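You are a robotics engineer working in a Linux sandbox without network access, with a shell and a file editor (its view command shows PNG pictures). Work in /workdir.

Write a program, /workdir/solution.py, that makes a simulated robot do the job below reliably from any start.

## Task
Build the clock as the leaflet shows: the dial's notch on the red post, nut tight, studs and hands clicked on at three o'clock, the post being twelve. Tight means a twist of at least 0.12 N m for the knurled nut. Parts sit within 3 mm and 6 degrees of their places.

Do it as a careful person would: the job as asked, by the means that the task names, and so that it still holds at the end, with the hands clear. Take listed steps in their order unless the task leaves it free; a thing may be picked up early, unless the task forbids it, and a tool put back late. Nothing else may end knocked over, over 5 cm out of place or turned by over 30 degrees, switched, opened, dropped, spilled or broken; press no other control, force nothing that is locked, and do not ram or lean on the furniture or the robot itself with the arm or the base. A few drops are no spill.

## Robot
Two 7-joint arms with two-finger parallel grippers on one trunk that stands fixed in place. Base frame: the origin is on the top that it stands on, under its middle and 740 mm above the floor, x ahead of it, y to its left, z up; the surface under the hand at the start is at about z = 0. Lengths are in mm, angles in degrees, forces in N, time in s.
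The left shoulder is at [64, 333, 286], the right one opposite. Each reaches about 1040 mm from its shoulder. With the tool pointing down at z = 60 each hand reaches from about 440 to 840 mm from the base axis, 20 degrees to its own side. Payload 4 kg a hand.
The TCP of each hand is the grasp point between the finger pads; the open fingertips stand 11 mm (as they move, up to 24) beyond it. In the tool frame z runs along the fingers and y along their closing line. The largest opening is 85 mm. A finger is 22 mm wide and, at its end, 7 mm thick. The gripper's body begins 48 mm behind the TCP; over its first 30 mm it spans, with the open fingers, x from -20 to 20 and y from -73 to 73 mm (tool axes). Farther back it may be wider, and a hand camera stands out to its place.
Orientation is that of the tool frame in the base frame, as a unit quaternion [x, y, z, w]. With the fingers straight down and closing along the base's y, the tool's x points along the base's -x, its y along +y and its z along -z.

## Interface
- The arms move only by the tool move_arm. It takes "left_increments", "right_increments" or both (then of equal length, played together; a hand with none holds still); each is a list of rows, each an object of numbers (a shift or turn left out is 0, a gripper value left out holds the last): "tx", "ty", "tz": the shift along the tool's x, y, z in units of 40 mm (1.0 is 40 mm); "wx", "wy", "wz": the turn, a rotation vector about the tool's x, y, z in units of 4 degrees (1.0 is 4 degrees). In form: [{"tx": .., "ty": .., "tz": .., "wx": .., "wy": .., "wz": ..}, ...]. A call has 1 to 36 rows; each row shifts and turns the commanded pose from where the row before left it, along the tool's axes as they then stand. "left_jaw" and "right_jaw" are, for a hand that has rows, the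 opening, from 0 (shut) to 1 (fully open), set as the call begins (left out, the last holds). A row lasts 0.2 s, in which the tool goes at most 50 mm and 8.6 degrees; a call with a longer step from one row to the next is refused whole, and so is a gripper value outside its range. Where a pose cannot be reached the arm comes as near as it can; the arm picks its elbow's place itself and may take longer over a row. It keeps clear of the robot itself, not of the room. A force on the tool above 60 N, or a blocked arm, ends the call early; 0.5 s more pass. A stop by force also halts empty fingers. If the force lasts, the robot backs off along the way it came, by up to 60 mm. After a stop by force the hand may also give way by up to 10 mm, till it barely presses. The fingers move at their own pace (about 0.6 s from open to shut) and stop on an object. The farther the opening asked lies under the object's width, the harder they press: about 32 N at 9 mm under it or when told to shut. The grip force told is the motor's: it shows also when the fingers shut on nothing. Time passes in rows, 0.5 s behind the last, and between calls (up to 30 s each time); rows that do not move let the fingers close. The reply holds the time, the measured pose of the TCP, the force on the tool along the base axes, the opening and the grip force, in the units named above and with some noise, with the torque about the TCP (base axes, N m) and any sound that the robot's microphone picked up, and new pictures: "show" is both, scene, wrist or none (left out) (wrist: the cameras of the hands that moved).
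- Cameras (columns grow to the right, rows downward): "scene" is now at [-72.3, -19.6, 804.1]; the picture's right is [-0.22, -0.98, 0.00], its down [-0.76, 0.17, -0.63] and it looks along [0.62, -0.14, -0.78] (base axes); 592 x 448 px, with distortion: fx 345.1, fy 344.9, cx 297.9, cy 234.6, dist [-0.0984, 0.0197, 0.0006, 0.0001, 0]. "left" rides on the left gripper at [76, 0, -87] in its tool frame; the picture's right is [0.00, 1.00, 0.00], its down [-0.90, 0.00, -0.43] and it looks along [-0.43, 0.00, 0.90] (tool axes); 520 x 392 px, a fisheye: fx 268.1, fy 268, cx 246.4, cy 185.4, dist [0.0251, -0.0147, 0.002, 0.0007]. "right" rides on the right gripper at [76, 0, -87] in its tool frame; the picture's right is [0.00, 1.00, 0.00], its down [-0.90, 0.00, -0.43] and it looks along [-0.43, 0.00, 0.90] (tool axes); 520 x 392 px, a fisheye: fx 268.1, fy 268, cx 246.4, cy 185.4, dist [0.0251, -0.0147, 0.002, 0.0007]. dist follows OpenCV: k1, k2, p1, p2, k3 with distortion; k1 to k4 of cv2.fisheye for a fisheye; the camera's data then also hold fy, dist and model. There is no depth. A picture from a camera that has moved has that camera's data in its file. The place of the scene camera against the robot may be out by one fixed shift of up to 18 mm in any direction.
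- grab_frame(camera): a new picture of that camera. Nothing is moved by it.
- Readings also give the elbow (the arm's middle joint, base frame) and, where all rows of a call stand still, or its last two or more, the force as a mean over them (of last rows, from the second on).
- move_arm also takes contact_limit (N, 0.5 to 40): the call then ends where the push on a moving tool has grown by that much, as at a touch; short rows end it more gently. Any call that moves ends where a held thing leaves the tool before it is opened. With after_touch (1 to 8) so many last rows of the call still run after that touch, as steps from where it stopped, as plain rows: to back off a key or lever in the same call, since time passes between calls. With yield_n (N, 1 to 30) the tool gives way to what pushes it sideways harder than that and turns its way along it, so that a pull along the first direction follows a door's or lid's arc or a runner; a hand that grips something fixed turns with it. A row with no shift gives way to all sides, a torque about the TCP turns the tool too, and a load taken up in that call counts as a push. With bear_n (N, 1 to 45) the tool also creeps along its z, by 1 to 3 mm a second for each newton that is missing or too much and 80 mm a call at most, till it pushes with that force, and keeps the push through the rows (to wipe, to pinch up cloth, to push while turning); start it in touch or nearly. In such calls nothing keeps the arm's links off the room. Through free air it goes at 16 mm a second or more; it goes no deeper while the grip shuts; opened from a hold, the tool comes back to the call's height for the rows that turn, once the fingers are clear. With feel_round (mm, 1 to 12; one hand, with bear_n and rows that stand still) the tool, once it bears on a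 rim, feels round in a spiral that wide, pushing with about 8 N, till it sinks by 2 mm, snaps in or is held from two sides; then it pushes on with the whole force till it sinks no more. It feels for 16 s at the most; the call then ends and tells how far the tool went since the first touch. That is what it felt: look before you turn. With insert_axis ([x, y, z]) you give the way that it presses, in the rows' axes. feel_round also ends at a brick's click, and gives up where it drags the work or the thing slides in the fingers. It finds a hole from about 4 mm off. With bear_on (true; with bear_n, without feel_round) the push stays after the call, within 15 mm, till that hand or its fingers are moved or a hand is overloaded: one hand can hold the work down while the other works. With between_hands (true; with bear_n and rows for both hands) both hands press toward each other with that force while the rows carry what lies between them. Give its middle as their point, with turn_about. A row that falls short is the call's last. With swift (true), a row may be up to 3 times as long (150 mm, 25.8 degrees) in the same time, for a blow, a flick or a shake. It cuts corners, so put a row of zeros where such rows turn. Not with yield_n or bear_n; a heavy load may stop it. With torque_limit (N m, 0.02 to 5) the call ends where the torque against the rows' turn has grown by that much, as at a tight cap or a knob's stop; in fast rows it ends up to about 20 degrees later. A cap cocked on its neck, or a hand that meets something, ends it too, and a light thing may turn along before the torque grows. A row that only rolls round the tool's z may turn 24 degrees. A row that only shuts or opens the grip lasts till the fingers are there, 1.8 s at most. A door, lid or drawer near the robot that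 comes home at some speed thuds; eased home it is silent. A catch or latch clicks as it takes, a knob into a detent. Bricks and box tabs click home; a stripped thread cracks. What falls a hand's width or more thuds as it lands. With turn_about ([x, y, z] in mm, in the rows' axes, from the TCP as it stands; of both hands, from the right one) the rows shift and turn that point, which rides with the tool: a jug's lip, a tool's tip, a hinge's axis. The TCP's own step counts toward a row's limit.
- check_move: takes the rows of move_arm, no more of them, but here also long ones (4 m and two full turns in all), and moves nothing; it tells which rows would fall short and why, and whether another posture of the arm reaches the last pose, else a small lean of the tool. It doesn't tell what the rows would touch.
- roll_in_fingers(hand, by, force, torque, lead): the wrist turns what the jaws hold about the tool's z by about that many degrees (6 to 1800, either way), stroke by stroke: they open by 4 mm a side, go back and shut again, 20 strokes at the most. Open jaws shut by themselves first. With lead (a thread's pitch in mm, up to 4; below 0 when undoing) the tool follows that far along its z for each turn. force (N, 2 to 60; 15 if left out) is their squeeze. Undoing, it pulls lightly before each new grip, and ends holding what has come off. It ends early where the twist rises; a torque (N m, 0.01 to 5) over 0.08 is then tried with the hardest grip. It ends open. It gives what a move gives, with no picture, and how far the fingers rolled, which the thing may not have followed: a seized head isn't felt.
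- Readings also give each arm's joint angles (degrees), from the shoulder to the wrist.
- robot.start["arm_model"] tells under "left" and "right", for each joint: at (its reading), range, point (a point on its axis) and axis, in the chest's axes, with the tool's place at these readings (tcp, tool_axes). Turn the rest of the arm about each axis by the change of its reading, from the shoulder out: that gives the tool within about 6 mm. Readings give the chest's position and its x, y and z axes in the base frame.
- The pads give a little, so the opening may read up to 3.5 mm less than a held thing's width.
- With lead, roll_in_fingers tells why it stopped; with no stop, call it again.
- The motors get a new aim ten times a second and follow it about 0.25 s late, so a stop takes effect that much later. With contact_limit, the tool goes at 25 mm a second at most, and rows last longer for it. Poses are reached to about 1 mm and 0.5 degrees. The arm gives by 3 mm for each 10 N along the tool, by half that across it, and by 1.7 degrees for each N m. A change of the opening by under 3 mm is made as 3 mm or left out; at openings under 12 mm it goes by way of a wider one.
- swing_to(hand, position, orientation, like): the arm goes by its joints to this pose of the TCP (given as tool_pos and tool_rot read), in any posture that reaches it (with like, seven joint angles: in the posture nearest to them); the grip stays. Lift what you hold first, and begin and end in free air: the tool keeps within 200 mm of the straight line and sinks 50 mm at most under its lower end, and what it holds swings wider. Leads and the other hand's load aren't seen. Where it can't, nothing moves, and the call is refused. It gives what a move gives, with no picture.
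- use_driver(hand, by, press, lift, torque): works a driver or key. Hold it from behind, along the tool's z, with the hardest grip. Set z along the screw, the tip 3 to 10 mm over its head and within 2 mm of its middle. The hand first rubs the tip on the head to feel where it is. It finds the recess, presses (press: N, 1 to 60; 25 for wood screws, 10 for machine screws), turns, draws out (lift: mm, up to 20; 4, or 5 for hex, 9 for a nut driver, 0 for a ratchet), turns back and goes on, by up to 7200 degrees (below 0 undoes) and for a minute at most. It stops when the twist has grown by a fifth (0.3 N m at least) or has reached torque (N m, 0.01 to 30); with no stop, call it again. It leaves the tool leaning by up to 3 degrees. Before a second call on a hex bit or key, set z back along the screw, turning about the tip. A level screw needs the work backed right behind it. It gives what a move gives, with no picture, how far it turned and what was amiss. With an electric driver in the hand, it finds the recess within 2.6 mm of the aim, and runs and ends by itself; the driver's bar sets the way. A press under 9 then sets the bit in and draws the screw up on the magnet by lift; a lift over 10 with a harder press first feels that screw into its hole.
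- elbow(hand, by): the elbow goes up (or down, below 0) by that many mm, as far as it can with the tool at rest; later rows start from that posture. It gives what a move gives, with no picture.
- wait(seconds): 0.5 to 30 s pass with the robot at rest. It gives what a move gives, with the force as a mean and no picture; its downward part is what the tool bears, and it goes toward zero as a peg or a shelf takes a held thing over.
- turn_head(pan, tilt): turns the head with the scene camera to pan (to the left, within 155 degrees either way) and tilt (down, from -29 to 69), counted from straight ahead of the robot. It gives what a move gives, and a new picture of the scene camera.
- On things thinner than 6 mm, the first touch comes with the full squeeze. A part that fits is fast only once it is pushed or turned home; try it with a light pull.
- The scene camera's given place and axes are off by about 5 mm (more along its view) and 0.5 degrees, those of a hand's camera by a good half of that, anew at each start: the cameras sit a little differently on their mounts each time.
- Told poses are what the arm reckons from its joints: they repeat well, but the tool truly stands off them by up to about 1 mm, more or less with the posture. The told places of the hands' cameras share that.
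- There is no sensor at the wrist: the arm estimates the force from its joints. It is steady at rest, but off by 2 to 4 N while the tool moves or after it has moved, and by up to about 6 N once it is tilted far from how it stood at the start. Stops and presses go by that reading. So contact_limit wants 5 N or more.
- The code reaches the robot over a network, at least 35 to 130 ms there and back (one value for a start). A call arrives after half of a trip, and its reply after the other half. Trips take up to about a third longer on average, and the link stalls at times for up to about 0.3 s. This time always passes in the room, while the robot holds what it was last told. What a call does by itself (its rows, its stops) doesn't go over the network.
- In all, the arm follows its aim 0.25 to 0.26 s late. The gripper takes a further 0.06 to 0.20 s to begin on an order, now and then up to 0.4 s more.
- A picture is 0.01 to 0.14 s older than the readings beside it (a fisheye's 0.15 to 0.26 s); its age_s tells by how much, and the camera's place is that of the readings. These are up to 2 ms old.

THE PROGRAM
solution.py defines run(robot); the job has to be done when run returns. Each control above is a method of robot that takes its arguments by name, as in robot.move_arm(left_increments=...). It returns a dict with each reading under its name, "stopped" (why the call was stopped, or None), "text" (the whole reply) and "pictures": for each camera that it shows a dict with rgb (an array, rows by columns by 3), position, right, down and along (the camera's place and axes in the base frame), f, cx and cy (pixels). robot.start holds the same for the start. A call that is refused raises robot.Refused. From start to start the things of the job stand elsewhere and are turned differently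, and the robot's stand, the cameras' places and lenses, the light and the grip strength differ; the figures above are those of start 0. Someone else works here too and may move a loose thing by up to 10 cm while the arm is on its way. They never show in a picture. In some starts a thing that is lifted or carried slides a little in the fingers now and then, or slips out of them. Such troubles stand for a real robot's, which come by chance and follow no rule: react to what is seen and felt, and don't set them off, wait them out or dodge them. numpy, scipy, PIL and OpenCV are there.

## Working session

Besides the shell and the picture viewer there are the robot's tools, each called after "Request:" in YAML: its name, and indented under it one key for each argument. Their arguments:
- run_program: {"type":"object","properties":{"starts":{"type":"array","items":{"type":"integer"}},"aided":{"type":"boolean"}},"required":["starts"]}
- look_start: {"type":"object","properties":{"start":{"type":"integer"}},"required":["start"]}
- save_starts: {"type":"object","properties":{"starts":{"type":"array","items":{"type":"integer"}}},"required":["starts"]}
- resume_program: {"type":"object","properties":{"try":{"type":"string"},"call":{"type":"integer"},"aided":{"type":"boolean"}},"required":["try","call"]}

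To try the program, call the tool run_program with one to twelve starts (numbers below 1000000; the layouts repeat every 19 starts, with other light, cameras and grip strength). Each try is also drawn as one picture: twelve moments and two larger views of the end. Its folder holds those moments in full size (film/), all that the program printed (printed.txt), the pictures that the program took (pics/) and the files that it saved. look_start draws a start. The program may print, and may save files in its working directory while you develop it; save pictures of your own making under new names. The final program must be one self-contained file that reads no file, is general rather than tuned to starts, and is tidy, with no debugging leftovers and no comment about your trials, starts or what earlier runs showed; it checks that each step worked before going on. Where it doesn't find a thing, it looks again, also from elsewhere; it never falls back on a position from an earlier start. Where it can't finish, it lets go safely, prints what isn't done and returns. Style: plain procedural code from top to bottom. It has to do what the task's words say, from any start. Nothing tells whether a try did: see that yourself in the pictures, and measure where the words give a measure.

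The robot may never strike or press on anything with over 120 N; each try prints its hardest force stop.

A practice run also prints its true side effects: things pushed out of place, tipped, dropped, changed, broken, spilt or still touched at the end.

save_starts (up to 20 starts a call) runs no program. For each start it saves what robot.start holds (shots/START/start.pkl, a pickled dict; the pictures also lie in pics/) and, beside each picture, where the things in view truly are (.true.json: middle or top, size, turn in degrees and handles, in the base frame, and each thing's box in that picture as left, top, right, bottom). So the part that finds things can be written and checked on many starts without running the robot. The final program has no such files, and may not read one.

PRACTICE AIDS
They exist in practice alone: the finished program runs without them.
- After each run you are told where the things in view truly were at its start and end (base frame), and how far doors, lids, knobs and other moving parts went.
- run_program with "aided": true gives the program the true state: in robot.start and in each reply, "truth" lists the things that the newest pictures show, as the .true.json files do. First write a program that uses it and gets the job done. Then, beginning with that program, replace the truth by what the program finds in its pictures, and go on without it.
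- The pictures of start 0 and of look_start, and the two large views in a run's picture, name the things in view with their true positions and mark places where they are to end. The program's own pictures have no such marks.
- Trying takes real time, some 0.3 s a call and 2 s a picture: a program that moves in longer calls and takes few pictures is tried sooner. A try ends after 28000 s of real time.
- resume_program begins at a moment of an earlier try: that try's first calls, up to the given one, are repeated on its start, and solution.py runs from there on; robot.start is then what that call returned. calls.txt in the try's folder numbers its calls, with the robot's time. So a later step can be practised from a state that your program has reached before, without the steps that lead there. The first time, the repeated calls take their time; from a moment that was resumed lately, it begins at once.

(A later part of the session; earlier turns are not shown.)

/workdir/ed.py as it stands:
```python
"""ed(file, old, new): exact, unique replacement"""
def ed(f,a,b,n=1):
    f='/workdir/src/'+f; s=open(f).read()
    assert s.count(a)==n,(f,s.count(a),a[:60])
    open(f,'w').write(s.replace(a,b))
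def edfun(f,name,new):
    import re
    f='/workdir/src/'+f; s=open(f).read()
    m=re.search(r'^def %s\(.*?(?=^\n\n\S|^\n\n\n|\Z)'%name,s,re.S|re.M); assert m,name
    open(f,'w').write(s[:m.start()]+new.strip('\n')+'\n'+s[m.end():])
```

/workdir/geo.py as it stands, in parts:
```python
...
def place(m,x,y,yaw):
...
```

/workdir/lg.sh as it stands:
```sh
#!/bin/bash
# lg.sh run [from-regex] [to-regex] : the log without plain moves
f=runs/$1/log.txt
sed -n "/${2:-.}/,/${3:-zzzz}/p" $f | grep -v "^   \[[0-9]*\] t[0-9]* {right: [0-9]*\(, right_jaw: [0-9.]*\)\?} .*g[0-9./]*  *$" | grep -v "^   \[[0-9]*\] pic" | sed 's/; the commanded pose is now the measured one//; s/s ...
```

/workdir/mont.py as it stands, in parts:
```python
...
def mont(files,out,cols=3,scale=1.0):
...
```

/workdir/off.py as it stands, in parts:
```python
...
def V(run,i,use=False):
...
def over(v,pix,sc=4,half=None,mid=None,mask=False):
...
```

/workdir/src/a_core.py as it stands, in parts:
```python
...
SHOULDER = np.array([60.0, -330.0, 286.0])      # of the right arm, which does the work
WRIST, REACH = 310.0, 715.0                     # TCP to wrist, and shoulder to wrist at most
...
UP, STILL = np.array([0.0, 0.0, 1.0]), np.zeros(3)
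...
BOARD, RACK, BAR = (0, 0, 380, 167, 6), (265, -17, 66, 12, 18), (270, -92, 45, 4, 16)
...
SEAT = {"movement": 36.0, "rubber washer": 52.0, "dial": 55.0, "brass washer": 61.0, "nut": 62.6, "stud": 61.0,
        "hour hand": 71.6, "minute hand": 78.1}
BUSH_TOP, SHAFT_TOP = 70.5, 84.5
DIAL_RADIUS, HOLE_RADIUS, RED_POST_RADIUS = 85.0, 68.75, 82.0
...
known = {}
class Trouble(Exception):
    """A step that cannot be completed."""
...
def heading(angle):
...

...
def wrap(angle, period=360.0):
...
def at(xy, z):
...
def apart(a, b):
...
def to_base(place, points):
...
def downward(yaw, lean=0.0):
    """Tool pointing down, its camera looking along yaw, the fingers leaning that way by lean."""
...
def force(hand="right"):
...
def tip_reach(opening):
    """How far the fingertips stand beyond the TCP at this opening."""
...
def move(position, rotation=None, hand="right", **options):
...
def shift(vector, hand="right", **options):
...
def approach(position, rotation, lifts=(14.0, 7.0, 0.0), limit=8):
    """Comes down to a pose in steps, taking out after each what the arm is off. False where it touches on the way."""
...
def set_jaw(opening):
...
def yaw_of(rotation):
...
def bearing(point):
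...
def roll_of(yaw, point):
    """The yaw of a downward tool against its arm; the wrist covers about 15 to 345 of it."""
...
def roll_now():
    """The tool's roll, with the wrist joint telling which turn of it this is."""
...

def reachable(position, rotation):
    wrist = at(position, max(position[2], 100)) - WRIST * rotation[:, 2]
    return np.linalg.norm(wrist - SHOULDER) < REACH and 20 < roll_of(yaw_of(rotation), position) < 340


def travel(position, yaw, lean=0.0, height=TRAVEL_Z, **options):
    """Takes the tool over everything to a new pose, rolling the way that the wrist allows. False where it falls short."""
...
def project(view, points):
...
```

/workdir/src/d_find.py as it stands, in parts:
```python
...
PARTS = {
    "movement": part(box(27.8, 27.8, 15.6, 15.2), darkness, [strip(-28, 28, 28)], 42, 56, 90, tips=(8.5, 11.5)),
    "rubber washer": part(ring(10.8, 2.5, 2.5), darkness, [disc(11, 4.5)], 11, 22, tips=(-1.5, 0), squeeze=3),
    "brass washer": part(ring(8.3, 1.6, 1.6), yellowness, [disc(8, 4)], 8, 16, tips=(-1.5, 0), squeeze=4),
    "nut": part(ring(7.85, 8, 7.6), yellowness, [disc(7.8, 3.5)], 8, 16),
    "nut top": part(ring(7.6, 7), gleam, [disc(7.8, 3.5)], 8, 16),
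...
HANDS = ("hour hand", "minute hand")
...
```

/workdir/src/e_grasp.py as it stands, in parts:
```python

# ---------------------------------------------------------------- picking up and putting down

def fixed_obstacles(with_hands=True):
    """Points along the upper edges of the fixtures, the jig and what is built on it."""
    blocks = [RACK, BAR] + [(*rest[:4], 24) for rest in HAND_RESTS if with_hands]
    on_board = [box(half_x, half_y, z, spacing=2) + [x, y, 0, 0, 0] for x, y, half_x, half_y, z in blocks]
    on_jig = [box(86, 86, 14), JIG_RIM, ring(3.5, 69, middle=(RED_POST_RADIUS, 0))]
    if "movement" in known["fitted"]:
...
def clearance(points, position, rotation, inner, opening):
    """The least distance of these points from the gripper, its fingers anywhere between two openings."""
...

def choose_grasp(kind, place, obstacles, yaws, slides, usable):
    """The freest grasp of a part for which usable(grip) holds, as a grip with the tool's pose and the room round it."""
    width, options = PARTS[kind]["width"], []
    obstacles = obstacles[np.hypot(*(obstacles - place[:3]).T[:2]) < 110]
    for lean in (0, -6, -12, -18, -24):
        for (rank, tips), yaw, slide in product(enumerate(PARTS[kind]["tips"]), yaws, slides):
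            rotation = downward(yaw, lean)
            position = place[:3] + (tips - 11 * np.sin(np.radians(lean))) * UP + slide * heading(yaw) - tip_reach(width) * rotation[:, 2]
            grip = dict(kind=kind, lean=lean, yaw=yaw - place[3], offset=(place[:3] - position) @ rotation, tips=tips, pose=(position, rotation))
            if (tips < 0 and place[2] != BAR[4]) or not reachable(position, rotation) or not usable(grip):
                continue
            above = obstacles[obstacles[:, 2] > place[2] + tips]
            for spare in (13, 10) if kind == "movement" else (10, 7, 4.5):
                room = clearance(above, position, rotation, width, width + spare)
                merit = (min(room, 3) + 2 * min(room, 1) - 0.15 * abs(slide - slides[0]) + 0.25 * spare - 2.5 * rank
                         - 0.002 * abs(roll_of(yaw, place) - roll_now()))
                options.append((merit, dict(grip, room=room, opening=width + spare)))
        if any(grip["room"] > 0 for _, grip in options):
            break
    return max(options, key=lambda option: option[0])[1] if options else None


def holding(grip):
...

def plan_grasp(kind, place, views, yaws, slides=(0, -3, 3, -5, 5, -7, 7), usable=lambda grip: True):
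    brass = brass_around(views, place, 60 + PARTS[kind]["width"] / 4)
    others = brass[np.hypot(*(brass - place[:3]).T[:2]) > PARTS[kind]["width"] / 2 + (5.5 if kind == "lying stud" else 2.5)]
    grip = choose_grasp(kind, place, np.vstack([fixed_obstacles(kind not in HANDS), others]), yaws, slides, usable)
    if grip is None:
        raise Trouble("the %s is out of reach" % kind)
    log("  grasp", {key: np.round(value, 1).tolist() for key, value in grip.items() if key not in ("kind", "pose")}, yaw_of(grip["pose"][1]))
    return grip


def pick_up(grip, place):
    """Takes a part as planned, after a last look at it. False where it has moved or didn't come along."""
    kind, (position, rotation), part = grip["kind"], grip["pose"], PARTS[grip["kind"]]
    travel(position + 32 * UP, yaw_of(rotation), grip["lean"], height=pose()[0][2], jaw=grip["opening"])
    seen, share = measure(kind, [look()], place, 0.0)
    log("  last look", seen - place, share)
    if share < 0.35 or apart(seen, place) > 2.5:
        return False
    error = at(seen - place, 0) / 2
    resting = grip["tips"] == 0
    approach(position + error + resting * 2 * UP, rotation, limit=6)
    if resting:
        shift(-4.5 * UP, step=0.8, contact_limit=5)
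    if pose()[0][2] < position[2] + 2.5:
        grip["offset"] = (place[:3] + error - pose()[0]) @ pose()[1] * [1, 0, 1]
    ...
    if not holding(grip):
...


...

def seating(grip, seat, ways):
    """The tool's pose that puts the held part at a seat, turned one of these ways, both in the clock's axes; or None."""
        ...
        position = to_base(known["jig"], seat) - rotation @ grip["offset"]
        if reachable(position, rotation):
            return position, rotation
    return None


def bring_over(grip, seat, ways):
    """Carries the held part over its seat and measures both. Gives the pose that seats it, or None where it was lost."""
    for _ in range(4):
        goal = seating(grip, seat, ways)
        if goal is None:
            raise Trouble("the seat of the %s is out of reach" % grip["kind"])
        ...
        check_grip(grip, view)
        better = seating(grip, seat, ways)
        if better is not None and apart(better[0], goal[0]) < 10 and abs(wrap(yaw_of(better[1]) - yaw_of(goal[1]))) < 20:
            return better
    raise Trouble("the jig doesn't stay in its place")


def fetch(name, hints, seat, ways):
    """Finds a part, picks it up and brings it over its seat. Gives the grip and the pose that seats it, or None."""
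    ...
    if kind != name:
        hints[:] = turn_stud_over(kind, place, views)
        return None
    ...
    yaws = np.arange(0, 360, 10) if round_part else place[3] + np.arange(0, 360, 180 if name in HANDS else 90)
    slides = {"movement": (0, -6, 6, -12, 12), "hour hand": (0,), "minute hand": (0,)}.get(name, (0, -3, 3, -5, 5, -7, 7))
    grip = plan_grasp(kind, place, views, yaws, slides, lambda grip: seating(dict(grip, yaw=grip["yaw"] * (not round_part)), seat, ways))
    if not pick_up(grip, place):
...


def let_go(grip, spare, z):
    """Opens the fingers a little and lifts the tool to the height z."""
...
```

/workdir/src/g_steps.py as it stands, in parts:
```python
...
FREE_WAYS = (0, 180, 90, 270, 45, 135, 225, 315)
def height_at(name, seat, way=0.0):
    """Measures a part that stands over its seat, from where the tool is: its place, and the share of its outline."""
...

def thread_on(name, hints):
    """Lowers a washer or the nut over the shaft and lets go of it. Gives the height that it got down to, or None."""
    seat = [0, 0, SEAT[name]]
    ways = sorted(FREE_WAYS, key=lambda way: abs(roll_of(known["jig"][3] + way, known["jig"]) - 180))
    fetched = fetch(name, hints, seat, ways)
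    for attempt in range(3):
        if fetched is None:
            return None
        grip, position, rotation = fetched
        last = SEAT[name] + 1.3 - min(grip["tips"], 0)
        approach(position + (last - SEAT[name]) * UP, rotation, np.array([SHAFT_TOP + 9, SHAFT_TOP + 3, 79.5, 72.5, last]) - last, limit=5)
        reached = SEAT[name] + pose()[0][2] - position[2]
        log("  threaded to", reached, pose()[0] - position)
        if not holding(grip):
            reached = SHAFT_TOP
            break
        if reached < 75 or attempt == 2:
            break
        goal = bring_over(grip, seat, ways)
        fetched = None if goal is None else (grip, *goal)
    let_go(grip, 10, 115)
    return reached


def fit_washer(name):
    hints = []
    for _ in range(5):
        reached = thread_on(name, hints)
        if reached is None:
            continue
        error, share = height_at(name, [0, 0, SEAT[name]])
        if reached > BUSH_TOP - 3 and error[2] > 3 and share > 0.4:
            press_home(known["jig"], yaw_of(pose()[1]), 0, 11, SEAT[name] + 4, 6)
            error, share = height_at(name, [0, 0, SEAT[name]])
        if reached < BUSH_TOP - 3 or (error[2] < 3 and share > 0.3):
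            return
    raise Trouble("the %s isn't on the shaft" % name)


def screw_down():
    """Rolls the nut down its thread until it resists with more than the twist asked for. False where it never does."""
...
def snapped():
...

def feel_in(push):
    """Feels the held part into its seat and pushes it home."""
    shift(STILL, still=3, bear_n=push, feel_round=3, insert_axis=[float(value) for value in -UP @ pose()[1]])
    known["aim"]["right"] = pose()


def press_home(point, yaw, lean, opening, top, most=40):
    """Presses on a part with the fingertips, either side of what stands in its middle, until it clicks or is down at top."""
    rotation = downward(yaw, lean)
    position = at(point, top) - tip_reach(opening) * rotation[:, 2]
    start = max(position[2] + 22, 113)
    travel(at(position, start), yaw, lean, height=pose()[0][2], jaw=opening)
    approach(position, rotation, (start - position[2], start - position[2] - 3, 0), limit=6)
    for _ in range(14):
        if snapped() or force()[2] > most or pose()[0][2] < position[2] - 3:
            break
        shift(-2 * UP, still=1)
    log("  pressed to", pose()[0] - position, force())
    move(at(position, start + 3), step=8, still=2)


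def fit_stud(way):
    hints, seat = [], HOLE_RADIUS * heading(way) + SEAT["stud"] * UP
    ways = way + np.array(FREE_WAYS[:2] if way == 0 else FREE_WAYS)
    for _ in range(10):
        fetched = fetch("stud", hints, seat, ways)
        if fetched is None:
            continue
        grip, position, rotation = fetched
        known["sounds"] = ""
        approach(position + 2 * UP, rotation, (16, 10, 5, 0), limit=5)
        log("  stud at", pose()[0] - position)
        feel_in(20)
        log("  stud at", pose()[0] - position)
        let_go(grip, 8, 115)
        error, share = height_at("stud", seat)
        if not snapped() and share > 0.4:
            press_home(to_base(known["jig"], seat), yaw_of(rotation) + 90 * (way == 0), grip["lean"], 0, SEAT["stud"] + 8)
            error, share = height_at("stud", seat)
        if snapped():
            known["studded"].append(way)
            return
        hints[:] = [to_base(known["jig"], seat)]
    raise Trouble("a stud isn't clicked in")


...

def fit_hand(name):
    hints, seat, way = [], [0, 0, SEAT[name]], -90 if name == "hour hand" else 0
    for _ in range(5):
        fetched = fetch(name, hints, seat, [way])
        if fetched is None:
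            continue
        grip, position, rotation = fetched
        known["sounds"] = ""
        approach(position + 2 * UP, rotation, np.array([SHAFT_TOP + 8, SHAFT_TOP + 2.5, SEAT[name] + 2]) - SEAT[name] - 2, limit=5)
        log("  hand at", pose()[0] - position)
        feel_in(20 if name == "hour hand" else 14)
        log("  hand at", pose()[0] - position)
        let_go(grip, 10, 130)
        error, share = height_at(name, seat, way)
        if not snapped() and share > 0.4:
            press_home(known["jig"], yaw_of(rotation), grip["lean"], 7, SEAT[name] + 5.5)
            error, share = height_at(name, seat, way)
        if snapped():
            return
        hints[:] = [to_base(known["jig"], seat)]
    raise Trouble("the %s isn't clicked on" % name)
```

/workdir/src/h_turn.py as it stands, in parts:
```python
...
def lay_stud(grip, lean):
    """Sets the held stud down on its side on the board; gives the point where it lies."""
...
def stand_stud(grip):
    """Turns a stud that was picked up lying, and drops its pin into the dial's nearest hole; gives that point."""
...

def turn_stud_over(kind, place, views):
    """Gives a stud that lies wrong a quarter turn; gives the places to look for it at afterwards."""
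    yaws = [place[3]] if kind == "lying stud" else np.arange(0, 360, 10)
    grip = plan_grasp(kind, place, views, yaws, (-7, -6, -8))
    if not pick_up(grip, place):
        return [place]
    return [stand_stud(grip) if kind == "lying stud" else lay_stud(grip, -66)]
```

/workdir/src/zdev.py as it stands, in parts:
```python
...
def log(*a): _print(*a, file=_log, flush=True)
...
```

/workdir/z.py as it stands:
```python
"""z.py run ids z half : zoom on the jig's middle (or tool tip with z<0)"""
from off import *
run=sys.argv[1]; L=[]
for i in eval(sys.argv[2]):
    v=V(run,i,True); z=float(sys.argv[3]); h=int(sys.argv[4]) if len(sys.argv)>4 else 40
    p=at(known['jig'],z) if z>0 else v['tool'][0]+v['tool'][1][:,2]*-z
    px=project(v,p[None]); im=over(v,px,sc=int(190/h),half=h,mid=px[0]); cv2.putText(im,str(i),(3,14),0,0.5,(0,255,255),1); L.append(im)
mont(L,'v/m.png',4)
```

```bash
cd /workdir && sed -n '/\[107\]/,/\[116\]/p' runs/020_start12/log.txt | cut -c1-200; sed -n '/\[148\]/,/\[156\]/p' runs/020_start12/log.txt | cut -c1-200; grep -c . runs/020_start12/truth.txt; grep "^pic 2[3-9]" runs/020_start12/truth.txt | cut -c1-900 | tail -4; sed -n '/\[116\]/,/\[130\]/p' runs/020_start0/log.txt | cut -c1-200
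```

```text
   [107] t165 {right: 7, right_jaw: 0.31} p[521.2, -109.0, 72.5] e[-0.5  0.8  0.3] F[1.6, -1.9, 0.7] g25.5/0.1  
   [108] pic 32 right ['pick_up', 'fetch']
  last look [0.  0.5 0.  0. ] 0.6428571428571429
   [109] t166 {right: 1} p[522.3, -109.7, 56.7] e[ 0.6 -0.2  0.5] F[0.4, -2.0, -0.4] g25.8/0.1  
   [110] t167 {right: 3, cl: 6} p[521.3, -109.4, 48.7] e[ 0.1 -0.  -0.2] F[0.5, -1.5, 1.0] g25.5/0.1  
   [111] t168 {right: 3, cl: 6} p[521.4, -109.9, 42.6] e[-0.  -0.5  0.4] F[-0.7, -1.4, 0.6] g25.5/0.1  
   [112] t170 {right: 6, cl: 5} p[521.6, -109.7, 40.0] e[ 0.2 -0.3  2.3] F[-2.5, -1.9, 4.4] g25.5/0.1  
   [113] t171 {right: 3, right_jaw: 0.14} p[522.1, -108.9, 42.0] e[0.7 0.5 4.3] F[-2.0, -1.2, 7.5] g9.5/0.4  
   [114] t173 {right: 3, right_jaw: 0.31} p[522.0, -109.1, 42.0] e[0.6 0.3 4.3] F[-0.3, -0.4, 0.0] g26.2/0.1  
   [115] t175 {right: 4} p[521.9, -109.5, 68.2] e[ 0.5 -0.1  0.5] F[0.1, -0.4, -0.8] g26.2/0.1  
   [116] t177 {right: 9, right_jaw: 1.0} p[479.0, -173.2, 85.8] e[ 0.4 -0.8 -0.2] F[0.2, -2.0, -0.6] g84.7/0.0  
   [148] t213 {right: 3, cl: 6} p[522.1, -110.1, 49.3] e[-0.7  0.  -0.3] F[-0.3, 0.5, -2.1] g26.2/0.0  
   [149] t214 {right: 3, cl: 6} p[523.0, -110.2, 41.9] e[-0.  -0.2 -0.7] F[0.6, -0.8, -1.6] g26.2/0.1  
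   [150] t216 {right: 6, cl: 5} p[523.1, -110.2, 40.3] e[ 0.1 -0.2  2.2] F[0.5, -0.7, -0.8] g26.2/0.1 stopped in row 6 (right hand): the force on the tool changed by as much as was asked; the commande
   [151] t218 {right: 3, right_jaw: 0.14} p[523.4, -110.0, 42.1] e[0.3 0.2 1.8] F[0.7, -0.4, 2.2] g11.8/0.1  
   [152] t220 {right: 3, right_jaw: 0.31} p[522.9, -110.2, 40.0] e[-0.2  0.  -0.3] F[-1.6, -1.3, -0.4] g27.0/0.1  
   [153] t221 {right: 4} p[523.1, -110.2, 69.9] e[ 0.   0.  -0.4] F[1.5, -0.7, -1.5] g26.2/0.1  
   [154] t223 {right: 9, right_jaw: 1.0} p[478.7, -172.4, 85.8] e[-0.7  0.1 -0.2] F[0.2, -0.5, -0.7] g85.1/0.0  
   [155] pic 42 right ['close_views', 'find']
   [156] t225 {right: 4} p[522.6, -109.8, 86.1] e[0.1 0.1 0.1] F[-0.3, -2.3, 0.0] g85.1/0.0  
59
pic 26: clock jig [613.0, -420.0, 38.0] y130.0 t0; clock movement [618.0, -415.0, 60.0] y40.0 t0; rubber washer [619.0, -415.0, 54.0] y19.0 t0; poured dial [619.0, -416.0, 58.0] y130.0 t0; brass washer [521.0, -108.0, 17.0] y135.0 t0; knurled nut [555.0, -310.0, 10.0] y174.0 t0; hour stud [595.0, -146.0, 13.0] y-44.0 t0; hour stud [440.0, -184.0, 13.0] y-147.0 t180; hour stud [518.0, -125.0, 12.0] y158.0 t90; hour stud [397.0, -132.0, 13.0] y93.0 t0; hour hand [477.0, -280.0, 21.0] y135.0 t0; minute hand [432.0, -312.0, 21.0] y45.0 t0
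pic 27: clock jig [613.0, -420.0, 38.0] y130.0 t0; clock movement [618.0, -415.0, 60.0] y40.0 t0; rubber washer [619.0, -415.0, 54.0] y19.0 t0; poured dial [619.0, -416.0, 58.0] y130.0 t0; brass washer [521.0, -108.0, 17.0] y135.0 t0; knurled nut [555.0, -310.0, 10.0] y174.0 t0; hour stud [595.0, -146.0, 13.0] y-44.0 t0; hour stud [440.0, -184.0, 13.0] y-147.0 t180; hour stud [518.0, -125.0, 12.0] y158.0 t90; hour stud [397.0, -132.0, 13.0] y93.0 t0; hour hand [477.0, -280.0, 21.0] y135.0 t0; minute hand [432.0, -312.0, 21.0] y45.0 t0
pic 28: clock jig [613.0, -420.0, 38.0] y130.0 t0; clock movement [618.0, -415.0, 60.0] y40.0 t0; rubber washer [619.0, -415.0, 54.0] y19.0 t0; poured dial [619.0, -416.0, 58.0] y130.0 t0; brass washer [521.0, -108.0, 17.0] y135.0 t0; knurled nut [555.0, -310.0, 10.0] y174.0 t0; hour stud [595.0, -146.0, 13.0] y-44.0 t0; hour stud [440.0, -184.0, 13.0] y-147.0 t180; hour stud [518.0, -125.0, 12.0] y158.0 t90; hour stud [397.0, -132.0, 13.0] y93.0 t0; hour hand [477.0, -280.0, 21.0] y135.0 t0; minute hand [432.0, -312.0, 21.0] y45.0 t0
pic 29: clock jig [613.0, -420.0, 38.0] y130.0 t0; clock movement [618.0, -415.0, 60.0] y40.0 t0; rubber washer [619.0, -415.0, 54.0] y19.0 t0; poured dial [619.0, -416.0, 58.0] y130.0 t0; brass washer [521.0, -108.0, 17.0] y135.0 t0; knurled nut [555.0, -310.0, 10.0] y174.0 t0; hour stud [595.0, -146.0, 13.0] y-44.0 t0; hour stud [440.0, -184.0, 13.0] y-147.0 t180; hour stud [518.0, -125.0, 12.0] y158.0 t90; hour stud [397.0, -132.0, 13.0] y93.0 t0; hour hand [477.0, -280.0, 21.0] y135.0 t0; minute hand [432.0, -312.0, 21.0] y45.0 t0
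   [116] t178 {right: 3, right_jaw: 0.14} p[460.3, -28.4, 38.9] e[0.4 0.7 0. ] F[0.3, 0.0, 0.9] g16.1/19.6  
   [117] t180 {right: 4} p[460.3, -28.8, 69.2] e[0.4 0.3 0.3] F[0.8, -0.1, 0.0] g16.1/19.5  
   [118] t185 {right: 24} p[595.7, -325.0, 124.5] e[ 0.3  0.  -0.5] F[0.2, 1.3, 0.0] g16.1/19.4  
   [119] pic 32 right ['bring_over', 'fetch']
  track [-0.25 -0.23  0.    0.49] 0.8095238095238095
  in hand [ 1.18  0.58 -0.01] 0.0 0.9 true [ 1.17 -0.01 -1.32]
   [120] t186 {right: 1} p[594.1, -325.5, 116.0] e[ 0.1 -0.3 -0.4] F[-0.6, 1.0, 0.3] g16.1/19.8  
   [121] t187 {right: 3, cl: 5} p[594.5, -324.8, 110.1] e[ 0.6  0.2 -0.5] F[-0.2, 1.4, 0.6] g16.1/19.5  
   [122] t189 {right: 4, cl: 5} p[594.0, -325.2, 102.0] e[ 0.4 -0.  -0.7] F[0.8, 0.6, -0.4] g16.1/19.4  
   [123] t190 {right: 3, cl: 5} p[594.1, -325.3, 95.6] e[ 0.5 -0.1 -0.3] F[0.6, -0.1, 0.1] g16.1/19.3  
   [124] t191 {right: 4, cl: 5} p[594.3, -325.1, 94.1] e[0.8 0.1 7. ] F[0.1, 0.0, 0.5] g16.1/19.7 stopped in row 3 (right hand): the force on the tool changed by as much as was asked; the commanded po
  threaded to 71.24189455671791 [ 0.34  0.1  10.24]
   [125] t192 {right: 3, right_jaw: 0.31} p[594.3, -325.1, 94.1] e[0. 0. 0.] F[0.3, 0.0, 0.3] g26.0/0.1  
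   [126] t194 {right: 5} p[594.2, -325.1, 115.1] e[-0.1  0.   0.1] F[0.4, 0.5, -0.2] g26.0/0.1  
   [127] pic 33 right ['height_at', 'fit_washer']
  track [ 0.2   0.14  0.   -0.16] 0.7377049180327869
  height brass washer [-0.14  0.16  6.46  0.  ] 0.32142857142857145
   [128] t197 {right: 9, right_jaw: 1.0} p[447.2, -112.7, 190.8] e[-0.9 -0.3  0.8] F[-0.3, -0.2, 0.3] g85.1/0.1  
   [129] pic 34 right ['look_out', 'guesses']
  candidates brass washer [(0.27, [139.0, -22.0]), (0.06, [240.0, 6.0]), (0.05, [315.0, -122.0]), (0.04, [278.0, -111.0]), (0.04, [222.0, -133.0]), (0.04, [326.0, -10.0])]
   [130] t199 {right: 7, right_jaw: 1.0} p[459.5, -233.0, 118.9] e[ 1.   0.3 -1.1] F[1.1, 0.5, 0.8] g85.1/0.0  
```

```bash
cd /workdir && grep "^pic 3[34]" runs/020_start0/truth.txt | tr ';' '\n' | grep -E "pic|washer|movement"; python z.py 020_start0 "[32,33]" 66 30; ./lg.sh 020_start7 'mark dial' | grep -v "cl: [56]} .*g[0-9./]*  *$" | cut -c1-260 | head -90
```

```text
pic 33: clock jig [583.0, -328.0, 38.0] y134.0 t0
 clock movement [588.0, -324.0, 60.0] y134.0 t0
 rubber washer [587.0, -324.0, 54.0] y22.0 t0
 brass washer [588.0, -324.0, 69.0] y14.0 t36
pic 34: clock jig [583.0, -328.0, 38.0] y134.0 t0
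 clock movement [588.0, -324.0, 60.0] y134.0 t0
 rubber washer [587.0, -324.0, 54.0] y22.0 t0
 brass washer [588.0, -324.0, 69.0] y14.0 t36
== mark dial call 92
  candidates brass washer [(0.18, [107.0, -82.0]), (0.18, [295.0, -92.0]), (0.09, [207.0, -13.0]), (0.06, [370.0, -92.0]), (0.05, [273.0, 9.0]), (0.04, [281.0, -118.0])]
  found nut [ 711.32 -301.69    5.77    0.  ] 0.8392857142857143
  found brass washer [ 587.67 -160.25   15.06    0.  ] 0.8035714285714286
  grasp {'lean': 0, 'yaw': 140.0, 'offset': [5.0, 0.0, 22.7], 'tips': -1.5, 'room': 2.1, 'opening': 26} -220.0
  last look [0.11 0.54 0.   0.  ] 0.8928571428571429
  track [-0.08  0.44  0.    0.21] 0.7313432835820896
  in hand [-1.14 -0.54 -0.  ] 0.0 0.5 true [ 0.44 -0.18 -1.31]
  threaded to 63.889185205828966 [ 0.09 -0.31  2.89]
  track [ 0.16 -0.94  0.    0.24] 0.7936507936507936
  height brass washer [-0.37 -0.24 -0.98  0.  ] 0.32142857142857145
== mark brass_washer call 119
  candidates nut [(0.32, [108.0, -82.0]), (0.12, [206.0, -14.0]), (0.09, [370.0, -92.0]), (0.08, [267.0, 7.0]), (0.08, [280.0, -116.0]), (0.07, [61.0, 28.0])]
  found nut [ 711.22 -301.87    5.38    0.  ] 0.8214285714285714
  grasp {'lean': 0, 'yaw': 210.0, 'offset': [0.0, 0.0, 25.7], 'tips': 1.5, 'room': 6.5, 'opening': 26} -150.0
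  last look [ 0.02 -0.16  0.    0.  ] 0.42857142857142855
  track [0.21 0.71 0.   0.03] 0.8307692307692308
  in hand [-0.18 -0.16  0.  ] 0.0 0.5 true [ 1.15 -0.41 -4.1 ]
   [139] t208 {right: 4, cl: 5} p[712.3, -451.6, 97.0] e[0.6 0.1 5.9] F[-2.3, 2.1, 2.1] g15.5/24.6 STOP4: the force on the tool changed by as much as was asked; the commanded pose now lies o
  threaded to 70.49950665922094 [ 0.6  -0.14  7.9 ]
  track [ 0.08 -0.49  0.   -0.59] 0.8253968253968254
  height nut top [0.08 0.39 7.23 0.  ] 0.8928571428571429
  track [ 0.11 -0.13  0.   -0.03] 0.828125
   [146] t215 {right: 4, cl: 8} p[711.0, -451.3, 98.1] e[-0.4  0.7 -0.8] F[-1.0, 2.5, 1.9] g25.6/0.2  
   [147] t216 {right: 4, cl: 8} p[711.7, -451.7, 90.6] e[-0.   0.7 -0.7] F[-0.6, 3.2, 1.9] g25.6/0.0  
   [148] t278 roll_in_fingers{hand: right, by: 1800, force: 20, torque: 0.18, lead: 0.75} p[711.4, -451.6, 89.3] e[-0.3  0.8 -2. ] F[0.4, -0.3, -0.6] g24.8/0.0  {'fingers rolled': 900.0, 'st
  track [ 0.02  0.64  0.   -1.14] 0.9019607843137255
  height nut top [-0.26 -0.13  3.06  0.  ] 0.9285714285714286
  track [-0.21 -0.34  0.    1.15] 0.8095238095238095
   [154] t289 {right: 4, cl: 8} p[711.9, -451.1, 98.1] e[ 0.3  0.2 -0.8] F[0.1, 2.4, 0.2] g24.8/0.0  
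   [155] t290 {right: 4, cl: 8} p[711.9, -452.2, 91.0] e[ 0.5 -0.6 -0.2] F[-0.1, 1.6, 0.9] g24.8/0.1  
   [156] t351 roll_in_fingers{hand: right, by: 1800, force: 20, torque: 0.18, lead: 0.75} p[711.5, -451.8, 89.4] e[ 0.1 -0.2 -1.8] F[-0.6, 1.9, -1.1] g24.8/0.1  {'fingers rolled': 890.0, 'st
  track [-0.61 -0.5   0.    0.13] 0.9019607843137255
  height nut top [-0.39  0.02  0.07  0.  ] 0.5714285714285714
  track [ 0.06 -0.19  0.   -0.64] 0.8095238095238095
   [162] t361 {right: 4, cl: 8} p[710.7, -452.3, 97.8] e[ 0.1 -0.  -0.8] F[0.3, 1.6, 1.3] g24.8/0.0  
   [163] t363 {right: 3, cl: 8} p[711.0, -452.5, 90.6] e[ 0.3 -0.2 -0.5] F[-0.2, 0.9, 0.4] g24.8/0.1  
   [164] t403 roll_in_fingers{hand: right, by: 1800, force: 20, torque: 0.18, lead: 0.75} p[710.7, -451.5, 89.8] e[-0.   0.8 -1.3] F[-0.8, 1.2, -0.2] g23.9/0.1 the twist at the wrist rose to
  track [-0.12  0.59  0.    0.76] 0.796875
  height nut top [-0.03  0.5   1.35  0.  ] 0.75
== mark nut call 166
  candidates stud [(0.43, [283.0, -116.0]), (0.4, [270.0, 8.0]), (0.39, [368.0, -94.0]), (0.29, [209.0, -14.0]), (0.06, [63.0, 27.0]), (0.05, [230.0, -92.0])]
  found stud [ 613.5  -151.73   11.04    0.  ] 0.875
  grasp {'lean': -6, 'yaw': 230.0, 'offset': [-0.3, -0.0, 26.9], 'tips': 1.5, 'room': 6.6, 'opening': 22} -130.00000000000003
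  last look [0.16 0.14 0.   0.  ] 0.6785714285714286
  track [-0.06 -0.19  0.   -0.02] 0.8529411764705882
  in hand [0.38 1.34 0.04] 0.0 0.75 true [ 1.11 -0.26 -1.59]
  stud at [ 0.25 -0.16  1.61]
   [186] t445 {right: 4, bear_n: 20, feel_round: 3, insert_axis: [-0.10907985374946996, -0.0016801209687097515, 0.9940315702730598]} p[758.6, -498.6, 86.8] e[ 2.4  0.8 -2.1] F[-7.6, -0.5, 8.
  stud at [ 1.55  0.84 -0.29]
  track [0.51 0.23 0.   2.12] 0.7333333333333333
  height stud [-1.25 -1.   -0.55  0.  ] 0.6086956521739131
   [199] t460 {right: 2} p[760.2, -497.3, 92.6] e[ 0.8 -0.2 11.4] F[-6.6, 3.8, 14.8] g0.0/22.0  {'heard': 'snap'}
  pressed to [ 0.83  0.11 -0.31] [-6.6  3.8 14.8]
  track [ 0.15  0.01  0.   -0.38] 0.8518518518518519
  height stud [-0.58 -0.61 -0.5   0.  ] 0.38461538461538464
  candidates stud [(0.41, [270.0, 8.0]), (0.39, [368.0, -94.0]), (0.3, [209.0, -14.0]), (0.07, [63.0, 26.0]), (0.06, [230.0, -92.0]), (0.05, [309.0, -92.0])]
  found stud [ 533.77 -247.29   10.49    0.  ] 0.8928571428571429
  grasp {'lean': 0, 'yaw': 220.0, 'offset': [3.0, -0.0, 25.8], 'tips': 1.5, 'room': 3.0, 'opening': 22} -140.0
  last look [0.22 0.19 0.   0.  ] 0.5714285714285714
  track [-0.43 -0.19  0.   -1.46] 0.75
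  in hand [ 0.54 -1.73 -0.01] 0.0 0.625 true [ 1.16  0.3  -1.69]
  stud at [-0.1  -0.08  1.73]
   [221] t496 {right: 4, bear_n: 20, feel_round: 3, insert_axis: [0.0010871433310551287, 0.002609943364628673, 0.9999960031495185]} p[656.0, -502.3, 86.0] e[-3.7  0.7 -1.8] F[0.9, 2.1, 0.4] 
  stud at [-3.4   0.62 -0.27]
  track [-1.39 -0.7   0.   -0.34] 0.5483870967741935
  height stud [-0.25  0.13 10.76  0.  ] 0.37037037037037035
  found stud [ 658.73 -499.65   62.48    0.  ] 0.6964285714285714
  grasp {'lean': 0, 'yaw': 230.0, 'offset': [-3.0, -0.0, 25.8], 'tips': 1.5, 'room': 2.9, 'opening': 22} -130.00000000000003
  last look [-0.21 -0.59  0.    0.  ] 0.5357142857142857
  track [-0.54  0.04  0.   -0.65] 0.75
  in hand [ 0.99 -1.54 -0.  ] 0.0 0.5555555555555556 true [ 1.91  0.12 -2.2 ]
  stud at [0.41 0.11 2.6 ]
   [242] t528 {right: 4, bear_n: 20, feel_round: 3, insert_axis: [-0.0022192876086776147, -0.005202330052053291, 0.999984005134352]} p[664.1, -497.4, 86.0] e[ 2.5  0.8 -1.8] F[-0.2, 1.2, 2.7
  stud at [ 3.01  1.01 -0.1 ]
  track [1.8  0.41 0.   0.45] 0.5645161290322581
  height stud [-0.39  0.2   0.93  0.  ] 0.5
   [255] t545 {right: 2} p[662.1, -500.1, 92.6] e[ 0.5 -0.5 11.2] F[-6.8, 2.8, 16.9] g0.0/22.0  {'heard': 'snap'}
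  pressed to [ 0.62 -0.02 -0.45] [-6.8  2.8 16.9]
  track [-0.18 -0.53  0.   -0.5 ] 0.9152542372881356
  height stud [ 0.02  0.03 -0.9   0.  ] 1.0
  candidates stud [(0.37, [368.0, -94.0]), (0.29, [209.0, -14.0]), (0.06, [62.0, 26.0]), (0.05, [229.0, -92.0]), (0.05, [309.0, -92.0]), (0.03, [288.0, -92.0])]
  found stud [ 538.6  -106.21   10.66    0.  ] 0.75
  grasp {'lean': 0, 'yaw': 230.0, 'offset': [-3.0, -0.0, 25.8], 'tips': 1.5, 'room': 33.1, 'opening': 22} -130.00000000000003
  last look [0.65 0.46 0.   0.  ] 0.8571428571428571
  track [0.83 0.66 0.   0.14] 0.7333333333333333
  in hand [ 2.23  1.32 -0.03] 0.0 0.625 true [-0.1   0.01 -0.47]
Stopped: the seat of the stud is out of reach ['movement', 'rubber washer', 'dial', 'brass washer', 'nut']
```

```bash
cd /workdir && grep -n "pic .* right \['height_at'" runs/020_start7/log.txt | tr '\n' ' '; grep -A1 "^\[186\]\|^\[221\]\|^\[242\]" runs/020_start7/texts.txt | cut -c1-500; cat > z2.py <<'E'
"""z2.py half z run:id ... : zoom on the jig's middle of several runs"""
from off import *
L=[]; h=int(sys.argv[1]); z=float(sys.argv[2])
for a in sys.argv[3:]:
    run,i=a.split(':'); v=V(run,int(i),True)
    p=at(known['jig'],z) if z>0 else v['tool'][0]+v['tool'][1][:,2]*-z
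    px=project(v,p[None]); im=over(v,px,sc=int(150/h),half=h,mid=px[0]); cv2.putText(im,a[4:],(3,14),0,0.5,(0,255,255),1); L.append(im)
mont(L,'v/m.png',5)
E
python z2.py 30 66 020_start0:32 020_start0:33 020_start7:29 020_start7:30 020_start7:36
```

```text
84:   [63] pic 20 right ['height_at', 'fit_washer'] 160:   [119] pic 32 right ['height_at', 'fit_washer'] 193:   [142] pic 38 right ['height_at', 'fit_nut'] 204:   [150] pic 40 right ['height_at', 'screw_down'] 215:   [158] pic 42 right ['height_at', 'screw_down'] 226:   [166] pic 44 right ['height_at', 'fit_nut'] 260:   [189] pic 50 right ['height_at', 'fit_stud'] 275:   [201] pic 51 right ['height_at', 'fit_stud'] 308:   [224] pic 57 right ['height_at', 'fit_stud'] 338:   [245] pic 62 right ['height_at', 'fit_stud'] 353:   [257] pic 63 right ['height_at', 'fit_stud'] [186] t: 445.2
left_tool_pos: [331.0, 219.7, 380.2]
--
[221] t: 496.2
left_tool_pos: [331.0, 219.6, 380.1]
--
[242] t: 527.6
left_tool_pos: [331.0, 219.6, 380.1]
```

```bash
cd /workdir && python z2.py 30 66 020_start0:32 020_start0:33 020_start7:31 020_start7:32 020_start7:20 020_start7:38 020_start7:40 020_start7:44 020_start7:50 020_start7:51; grep "^   \[186\]\|^   \[221\]\|^   \[242\]" runs/020_start7/log.txt | cut -c140-700
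```

```text
6, -498.6, 86.8] e[ 2.4  0.8 -2.1] F[-7.6, -0.5, 8.8] g12.0/23.4  {'the right tool went since the first touch': [0.8, 1.0, -1.3]}
, -502.3, 86.0] e[-3.7  0.7 -1.8] F[0.9, 2.1, 0.4] g11.6/22.8 stopped in row 4 (right hand): it sank and bears again, or is held from two sides; the commanded pose is now the measured one {'the right tool went since the first touch': [-3.9, 0.8, -1.0]}
1, -497.4, 86.0] e[ 2.5  0.8 -1.8] F[-0.2, 1.2, 2.7] g12.0/27.3 stopped in row 4 (right hand): it sank and bears again, or is held from two sides; the commanded pose is now the measured one {'the right tool went since the first touch': [2.5, 1.1, -0.6]}
```

View /workdir/v/m.png

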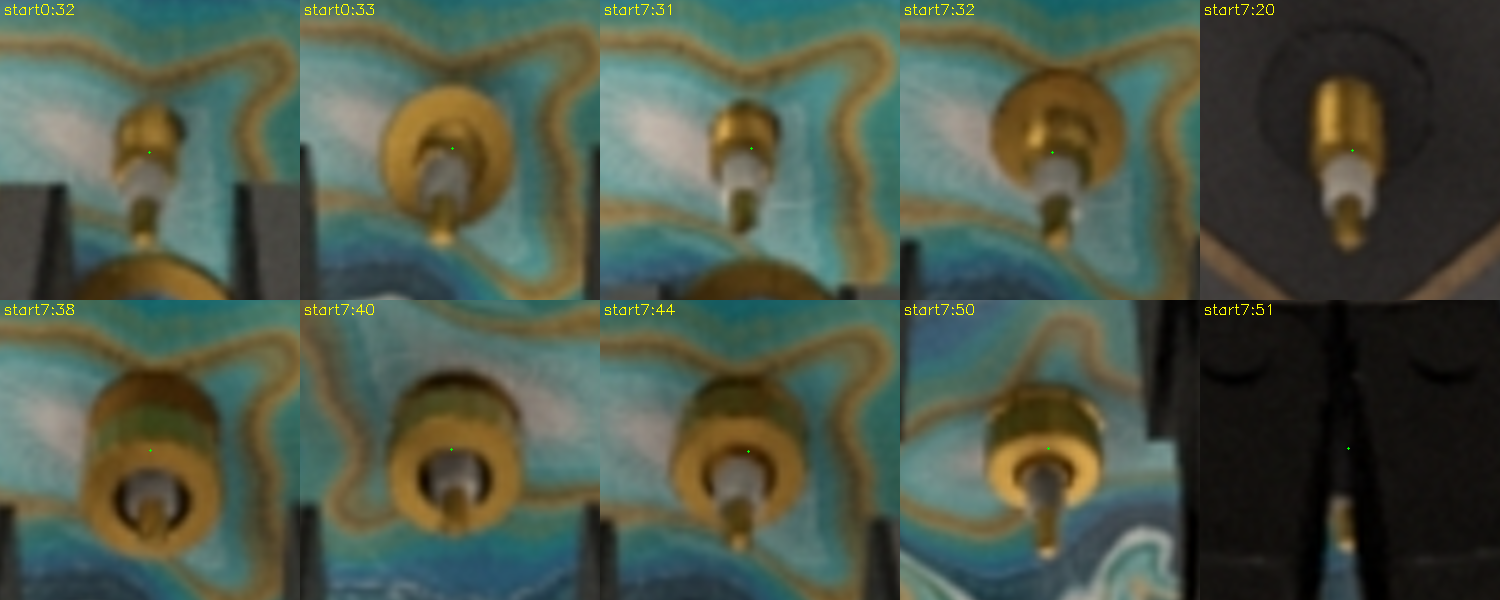

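```bash
cd /workdir && cat > p1.py <<'E'
from ed import *
ed('a_core.py','''def reachable(position, rotation):
    wrist = at(position, max(position[2], 100)) - WRIST * rotation[:, 2]
    return np.linalg.norm(wrist - SHOULDER) < REACH and 20 < roll_of(yaw_of(rotation), position) < 340''',
'''def reachable(position, rotation, margin=0):
    wrist = at(position, max(position[2], 100)) - WRIST * rotation[:, 2]
    return np.linalg.norm(wrist - SHOULDER) < REACH - margin and abs(roll_of(yaw_of(rotation), position) - 180) < 165 - margin''')
edfun('e_grasp.py','choose_grasp','''
def choose_grasp(kind, place, loose, yaws, slides, usable):
    """The freest grasp of a part for which usable(grip) holds, as a grip with the tool's pose and the room round it.

    With a slide of over 8 mm the fingers come down beside the part and move in sideways, nudging loose things off."""
    width, options = PARTS[kind]["width"], []
    fixed, loose = (points[np.hypot(*(points - place[:3]).T[:2]) < 110] for points in (fixed_obstacles(kind not in HANDS), loose))
    for lean in (0, -6, -12, -18, -24, -30):
        for (rank, tips), yaw, slide in product(enumerate(PARTS[kind]["tips"]), yaws, slides):
            rotation, entry = downward(yaw, lean), (slide - 5 * np.sign(slide)) * (abs(slide) > 8 and width < 30)
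            position = (place[:3] + (tips - 11 * np.sin(np.radians(lean))) * UP + (slide - entry) * heading(yaw)
                        - tip_reach(width) * rotation[:, 2])
            grip = dict(kind=kind, lean=lean, yaw=yaw - place[3], offset=(place[:3] - position) @ rotation, tips=tips,
                        pose=(position, rotation), entry=entry * heading(yaw))
            if (tips < 0 and place[2] != BAR[4]) or not reachable(position, rotation) or not usable(grip):
                continue
            high, crowd = (points[points[:, 2] > place[2] + tips] for points in (fixed, loose))
            for spare in (13, 10) if kind == "movement" else (10, 7, 4.5):
                room = clearance(np.vstack([high, crowd]), position + grip["entry"], rotation, width, width + spare)
                if entry:
                    room = min(room, clearance(high, position, rotation, width, width + spare))
                merit = (min(room, 3) + 2 * min(room, 1) - 0.15 * abs(slide - slides[0]) - 2 * bool(entry) + 0.25 * spare
                         - 2.5 * rank - 0.002 * abs(roll_of(yaw, place) - roll_now()))
                options.append((merit, dict(grip, room=room, opening=width + spare)))
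        if any(grip["room"] > 0 for _, grip in options):
            break
    return max(options, key=lambda option: option[0])[1] if options else None
''')
ed('e_grasp.py','''def plan_grasp(kind, place, views, yaws, slides=(0, -3, 3, -5, 5, -7, 7), usable=lambda grip: True):''',
'''def plan_grasp(kind, place, views, yaws=range(0, 360, 10), slides=SLIDES, usable=lambda grip: True):''')
ed('e_grasp.py','''choose_grasp(kind, place, np.vstack([fixed_obstacles(kind not in HANDS), others]), yaws, slides, usable)''','''choose_grasp(kind, place, others, yaws, slides, usable)''')
ed('e_grasp.py','''picking up and putting down

''','''picking up and putting down

# How far along the fingers' width a small part may be taken from their middle, the best first.
SLIDES = (0, -3, 3, -5, 5, -7, 7, -11, 11, -16, 16, -22, 22)


''')
ed('e_grasp.py','''    approach(position + error + resting * 2 * UP, rotation, limit=6)
    if resting:''','''    if approach(position + error + grip["entry"] + resting * 2 * UP, rotation, limit=6) and grip["entry"].any():
        shift(-grip["entry"], step=2, contact_limit=8)
    if resting:''')
ed('e_grasp.py','''def seating(grip, seat, ways):''','''def seating(grip, seat, ways, margin=0):''')
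ed('e_grasp.py','''        if reachable(position, rotation):
            return position, rotation''','''        if reachable(position, rotation, margin):
            return position, rotation''')
ed('e_grasp.py','''        goal = seating(grip, seat, ways)
        if goal is None:''','''        goal = seating(grip, seat, ways, 6) or seating(grip, seat, ways)
        if goal is None:''')
ed('e_grasp.py','''        better = seating(grip, seat, ways)
        if better is not None and apart(better[0], goal[0]) < 10 and abs(wrap(yaw_of(better[1]) - yaw_of(goal[1]))) < 20:
            return better''','''        way = min(ways, key=lambda way: abs(wrap(known["jig"][3] + way + grip["yaw"] - yaw_of(goal[1]))))
        better = seating(grip, seat, [way], -8)
        if better is not None and apart(better[0], goal[0]) < 10:
            return better''')
ed('e_grasp.py','''.get(name, (0, -3, 3, -5, 5, -7, 7))''','''.get(name, SLIDES)''')
ed('e_grasp.py','''(not round_part)), seat, ways))''','''(not round_part)), seat, ways, 10))''')
ed('d_find.py','''8, 16, tips=(-1.5, 0), squeeze=4)''','''8, 16, tips=(-1.5,), squeeze=9)''')

edfun('g_steps.py','thread_on','''
def thread_on(name, hints):
    """Lowers a washer or the nut over the shaft and lets go of it. Gives the height that it got down to, or None."""
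    seat = [0, 0, SEAT[name]]
    ways = sorted(FREE_WAYS, key=lambda way: abs(roll_of(known["jig"][3] + way, known["jig"]) - 180))
    fetched = fetch(name, hints, seat, ways)
    for attempt in range(3):
        if fetched is None:
            return None
        grip, position, rotation = fetched
        last = SEAT[name] + 1.3 - min(grip["tips"], 0)
        approach(position + (last - SEAT[name]) * UP, rotation, np.array([SHAFT_TOP + 9, SHAFT_TOP + 3, 79.5, 72.5, last]) - last, limit=5)
        log("  threaded to", SEAT[name] + pose()[0][2] - position[2], pose()[0] - position)
        if name == "brass washer" and BUSH_TOP - 2 < SEAT[name] + pose()[0][2] - position[2] < 75:
            feel_in(8)
        reached = SEAT[name] + pose()[0][2] - position[2]
        if not holding(grip):
            reached = SHAFT_TOP
            break
        if reached < 75 or attempt == 2:
            break
        goal = bring_over(grip, seat, ways)
        fetched = None if goal is None else (grip, *goal)
    let_go(grip, 10, 115)
    return reached
''')
edfun('g_steps.py','fit_washer','''
def fit_washer(name):
    hints = []
    for _ in range(5):
        reached = thread_on(name, hints)
        if reached is None:
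            continue
        error, share = height_at(name, [0, 0, SEAT[name]])
        for way in (90, 45, 135):
            if reached > BUSH_TOP - 3 and error[2] > 3 and share > 0.25:
                press_home(known["jig"], bearing(known["jig"]) + 90 + way, 0, 11, SEAT[name] + 4, 6)
                error, share = height_at(name, [0, 0, SEAT[name]])
        if reached < BUSH_TOP - 3 or (error[2] < 3 and share > 0.25):
            return
    raise Trouble("the %s isn't on the shaft" % name)
''')
edfun('g_steps.py','feel_in','''
def feel_in(push):
    """Feels the held part off a rim and into its seat."""
    shift(STILL, still=3, bear_n=push, feel_round=2.5, insert_axis=[float(value) for value in -UP @ pose()[1]])
    known["aim"]["right"] = pose()


def push_down(lowest, most):
    """Pushes down step by step until something clicks, the force is too much or the tool is at its lowest."""
    rest = force()[2]
    for _ in range(14):
        if snapped() or force()[2] - rest > most or pose()[0][2] < lowest:
            break
        shift(-1.5 * UP, still=1)


def click_in(position, rotation, lifts, most):
    """Lowers the held part to the pose that seats it and pushes it home. False where it doesn't get into its seat."""
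    known["sounds"] = ""
    approach(position + 2 * UP, rotation, lifts, limit=5)
    log("  lowered to", pose()[0] - position)
    if pose()[0][2] > position[2] + 3.5:
        feel_in(9)
        log("  felt to", pose()[0] - position)
    if pose()[0][2] > position[2] + 3.5:
        return False
    push_down(position[2] - 1.5, most)
    log("  pushed to", pose()[0] - position, force(), snapped())
    return True
''')
edfun('g_steps.py','press_home','''
def press_home(point, yaw, lean, opening, top, most=40):
    """Presses on a part with the fingertips, either side of what stands in its middle, until it clicks or is down at top."""
    rotation, known["sounds"] = downward(yaw, lean), ""
    position = at(point, top) - tip_reach(opening) * rotation[:, 2]
    start = max(position[2] + 22, 113)
    travel(at(position, start), yaw, lean, height=pose()[0][2], jaw=opening)
    approach(position, rotation, (start - position[2], start - position[2] - 3, 0), limit=6)
    push_down(position[2] - 3, most)
    log("  pressed to", pose()[0] - position, force(), snapped())
    move(at(position, start + 3), step=8)
    set_jaw(26)
''')
edfun('g_steps.py','fit_stud','''
def fit_stud(way):
    hints, seat = [], HOLE_RADIUS * heading(way) + SEAT["stud"] * UP
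    ways = way + np.array(FREE_WAYS[:2] if way == 0 else FREE_WAYS)
    for _ in range(10):
        fetched = fetch("stud", hints, seat, ways)
        if fetched is None:
            continue
        grip, position, rotation = fetched
        for _ in range(3):
            if click_in(position, rotation, (16, 10, 5, 0), 26):
                break
            position, rotation = bring_over(grip, seat, ways) or (position, rotation)
        let_go(grip, 8, 115)
        error, share = height_at("stud", seat)
        if not snapped():
            press_home(to_base(known["jig"], seat), yaw_of(rotation) + 90 * (way == 0), grip["lean"], 0, SEAT["stud"] + 8)
        if snapped():
            known["studded"].append(way)
            return
        hints[:] = [to_base(known["jig"], seat)]
    raise Trouble("a stud isn't clicked in")
''')
edfun('g_steps.py','fit_hand','''
def fit_hand(name):
    hints, seat, way = [], [0, 0, SEAT[name]], -90 if name == "hour hand" else 0
    for _ in range(5):
        fetched = fetch(name, hints, seat, [way])
        if fetched is None:
            continue
        grip, position, rotation = fetched
        for _ in range(3):
            if click_in(position, rotation, np.array([SHAFT_TOP + 8, SHAFT_TOP + 2.5, SEAT[name] + 2]) - SEAT[name] - 2, 30):
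                break
            position, rotation = bring_over(grip, seat, [way]) or (position, rotation)
        let_go(grip, 10, 130)
        error, share = height_at(name, seat, way)
        if not snapped():
            press_home(known["jig"], yaw_of(rotation), grip["lean"], 7, SEAT[name] + 5.5)
            error, share = height_at(name, seat, way)
        if snapped():
            return
        hints[:] = [to_base(known["jig"], seat)]
    raise Trouble("the %s isn't clicked on" % name)
''')
edfun('h_turn.py','turn_stud_over','''
def turn_stud_over(kind, place, views):
    """Gives a stud that lies wrong a quarter turn, or moves it to where there is room for that.

    Gives the places to look for it at afterwards."""
    grip = plan_grasp(kind, place, views, [place[3]] if kind == "lying stud" else range(0, 360, 10), (-7, -6, -8))
    cramped = grip["room"] < -0.5
    if cramped:
        grip = plan_grasp(kind, place, views)
    if not pick_up(grip, place):
        return [place]
    if cramped:
        return [lay_stud(grip, grip["lean"])]
    return [stand_stud(grip) if kind == "lying stud" else lay_stud(grip, -66)]
''')
E
python p1.py && python build.py full.py
```

```text
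(no output)
```

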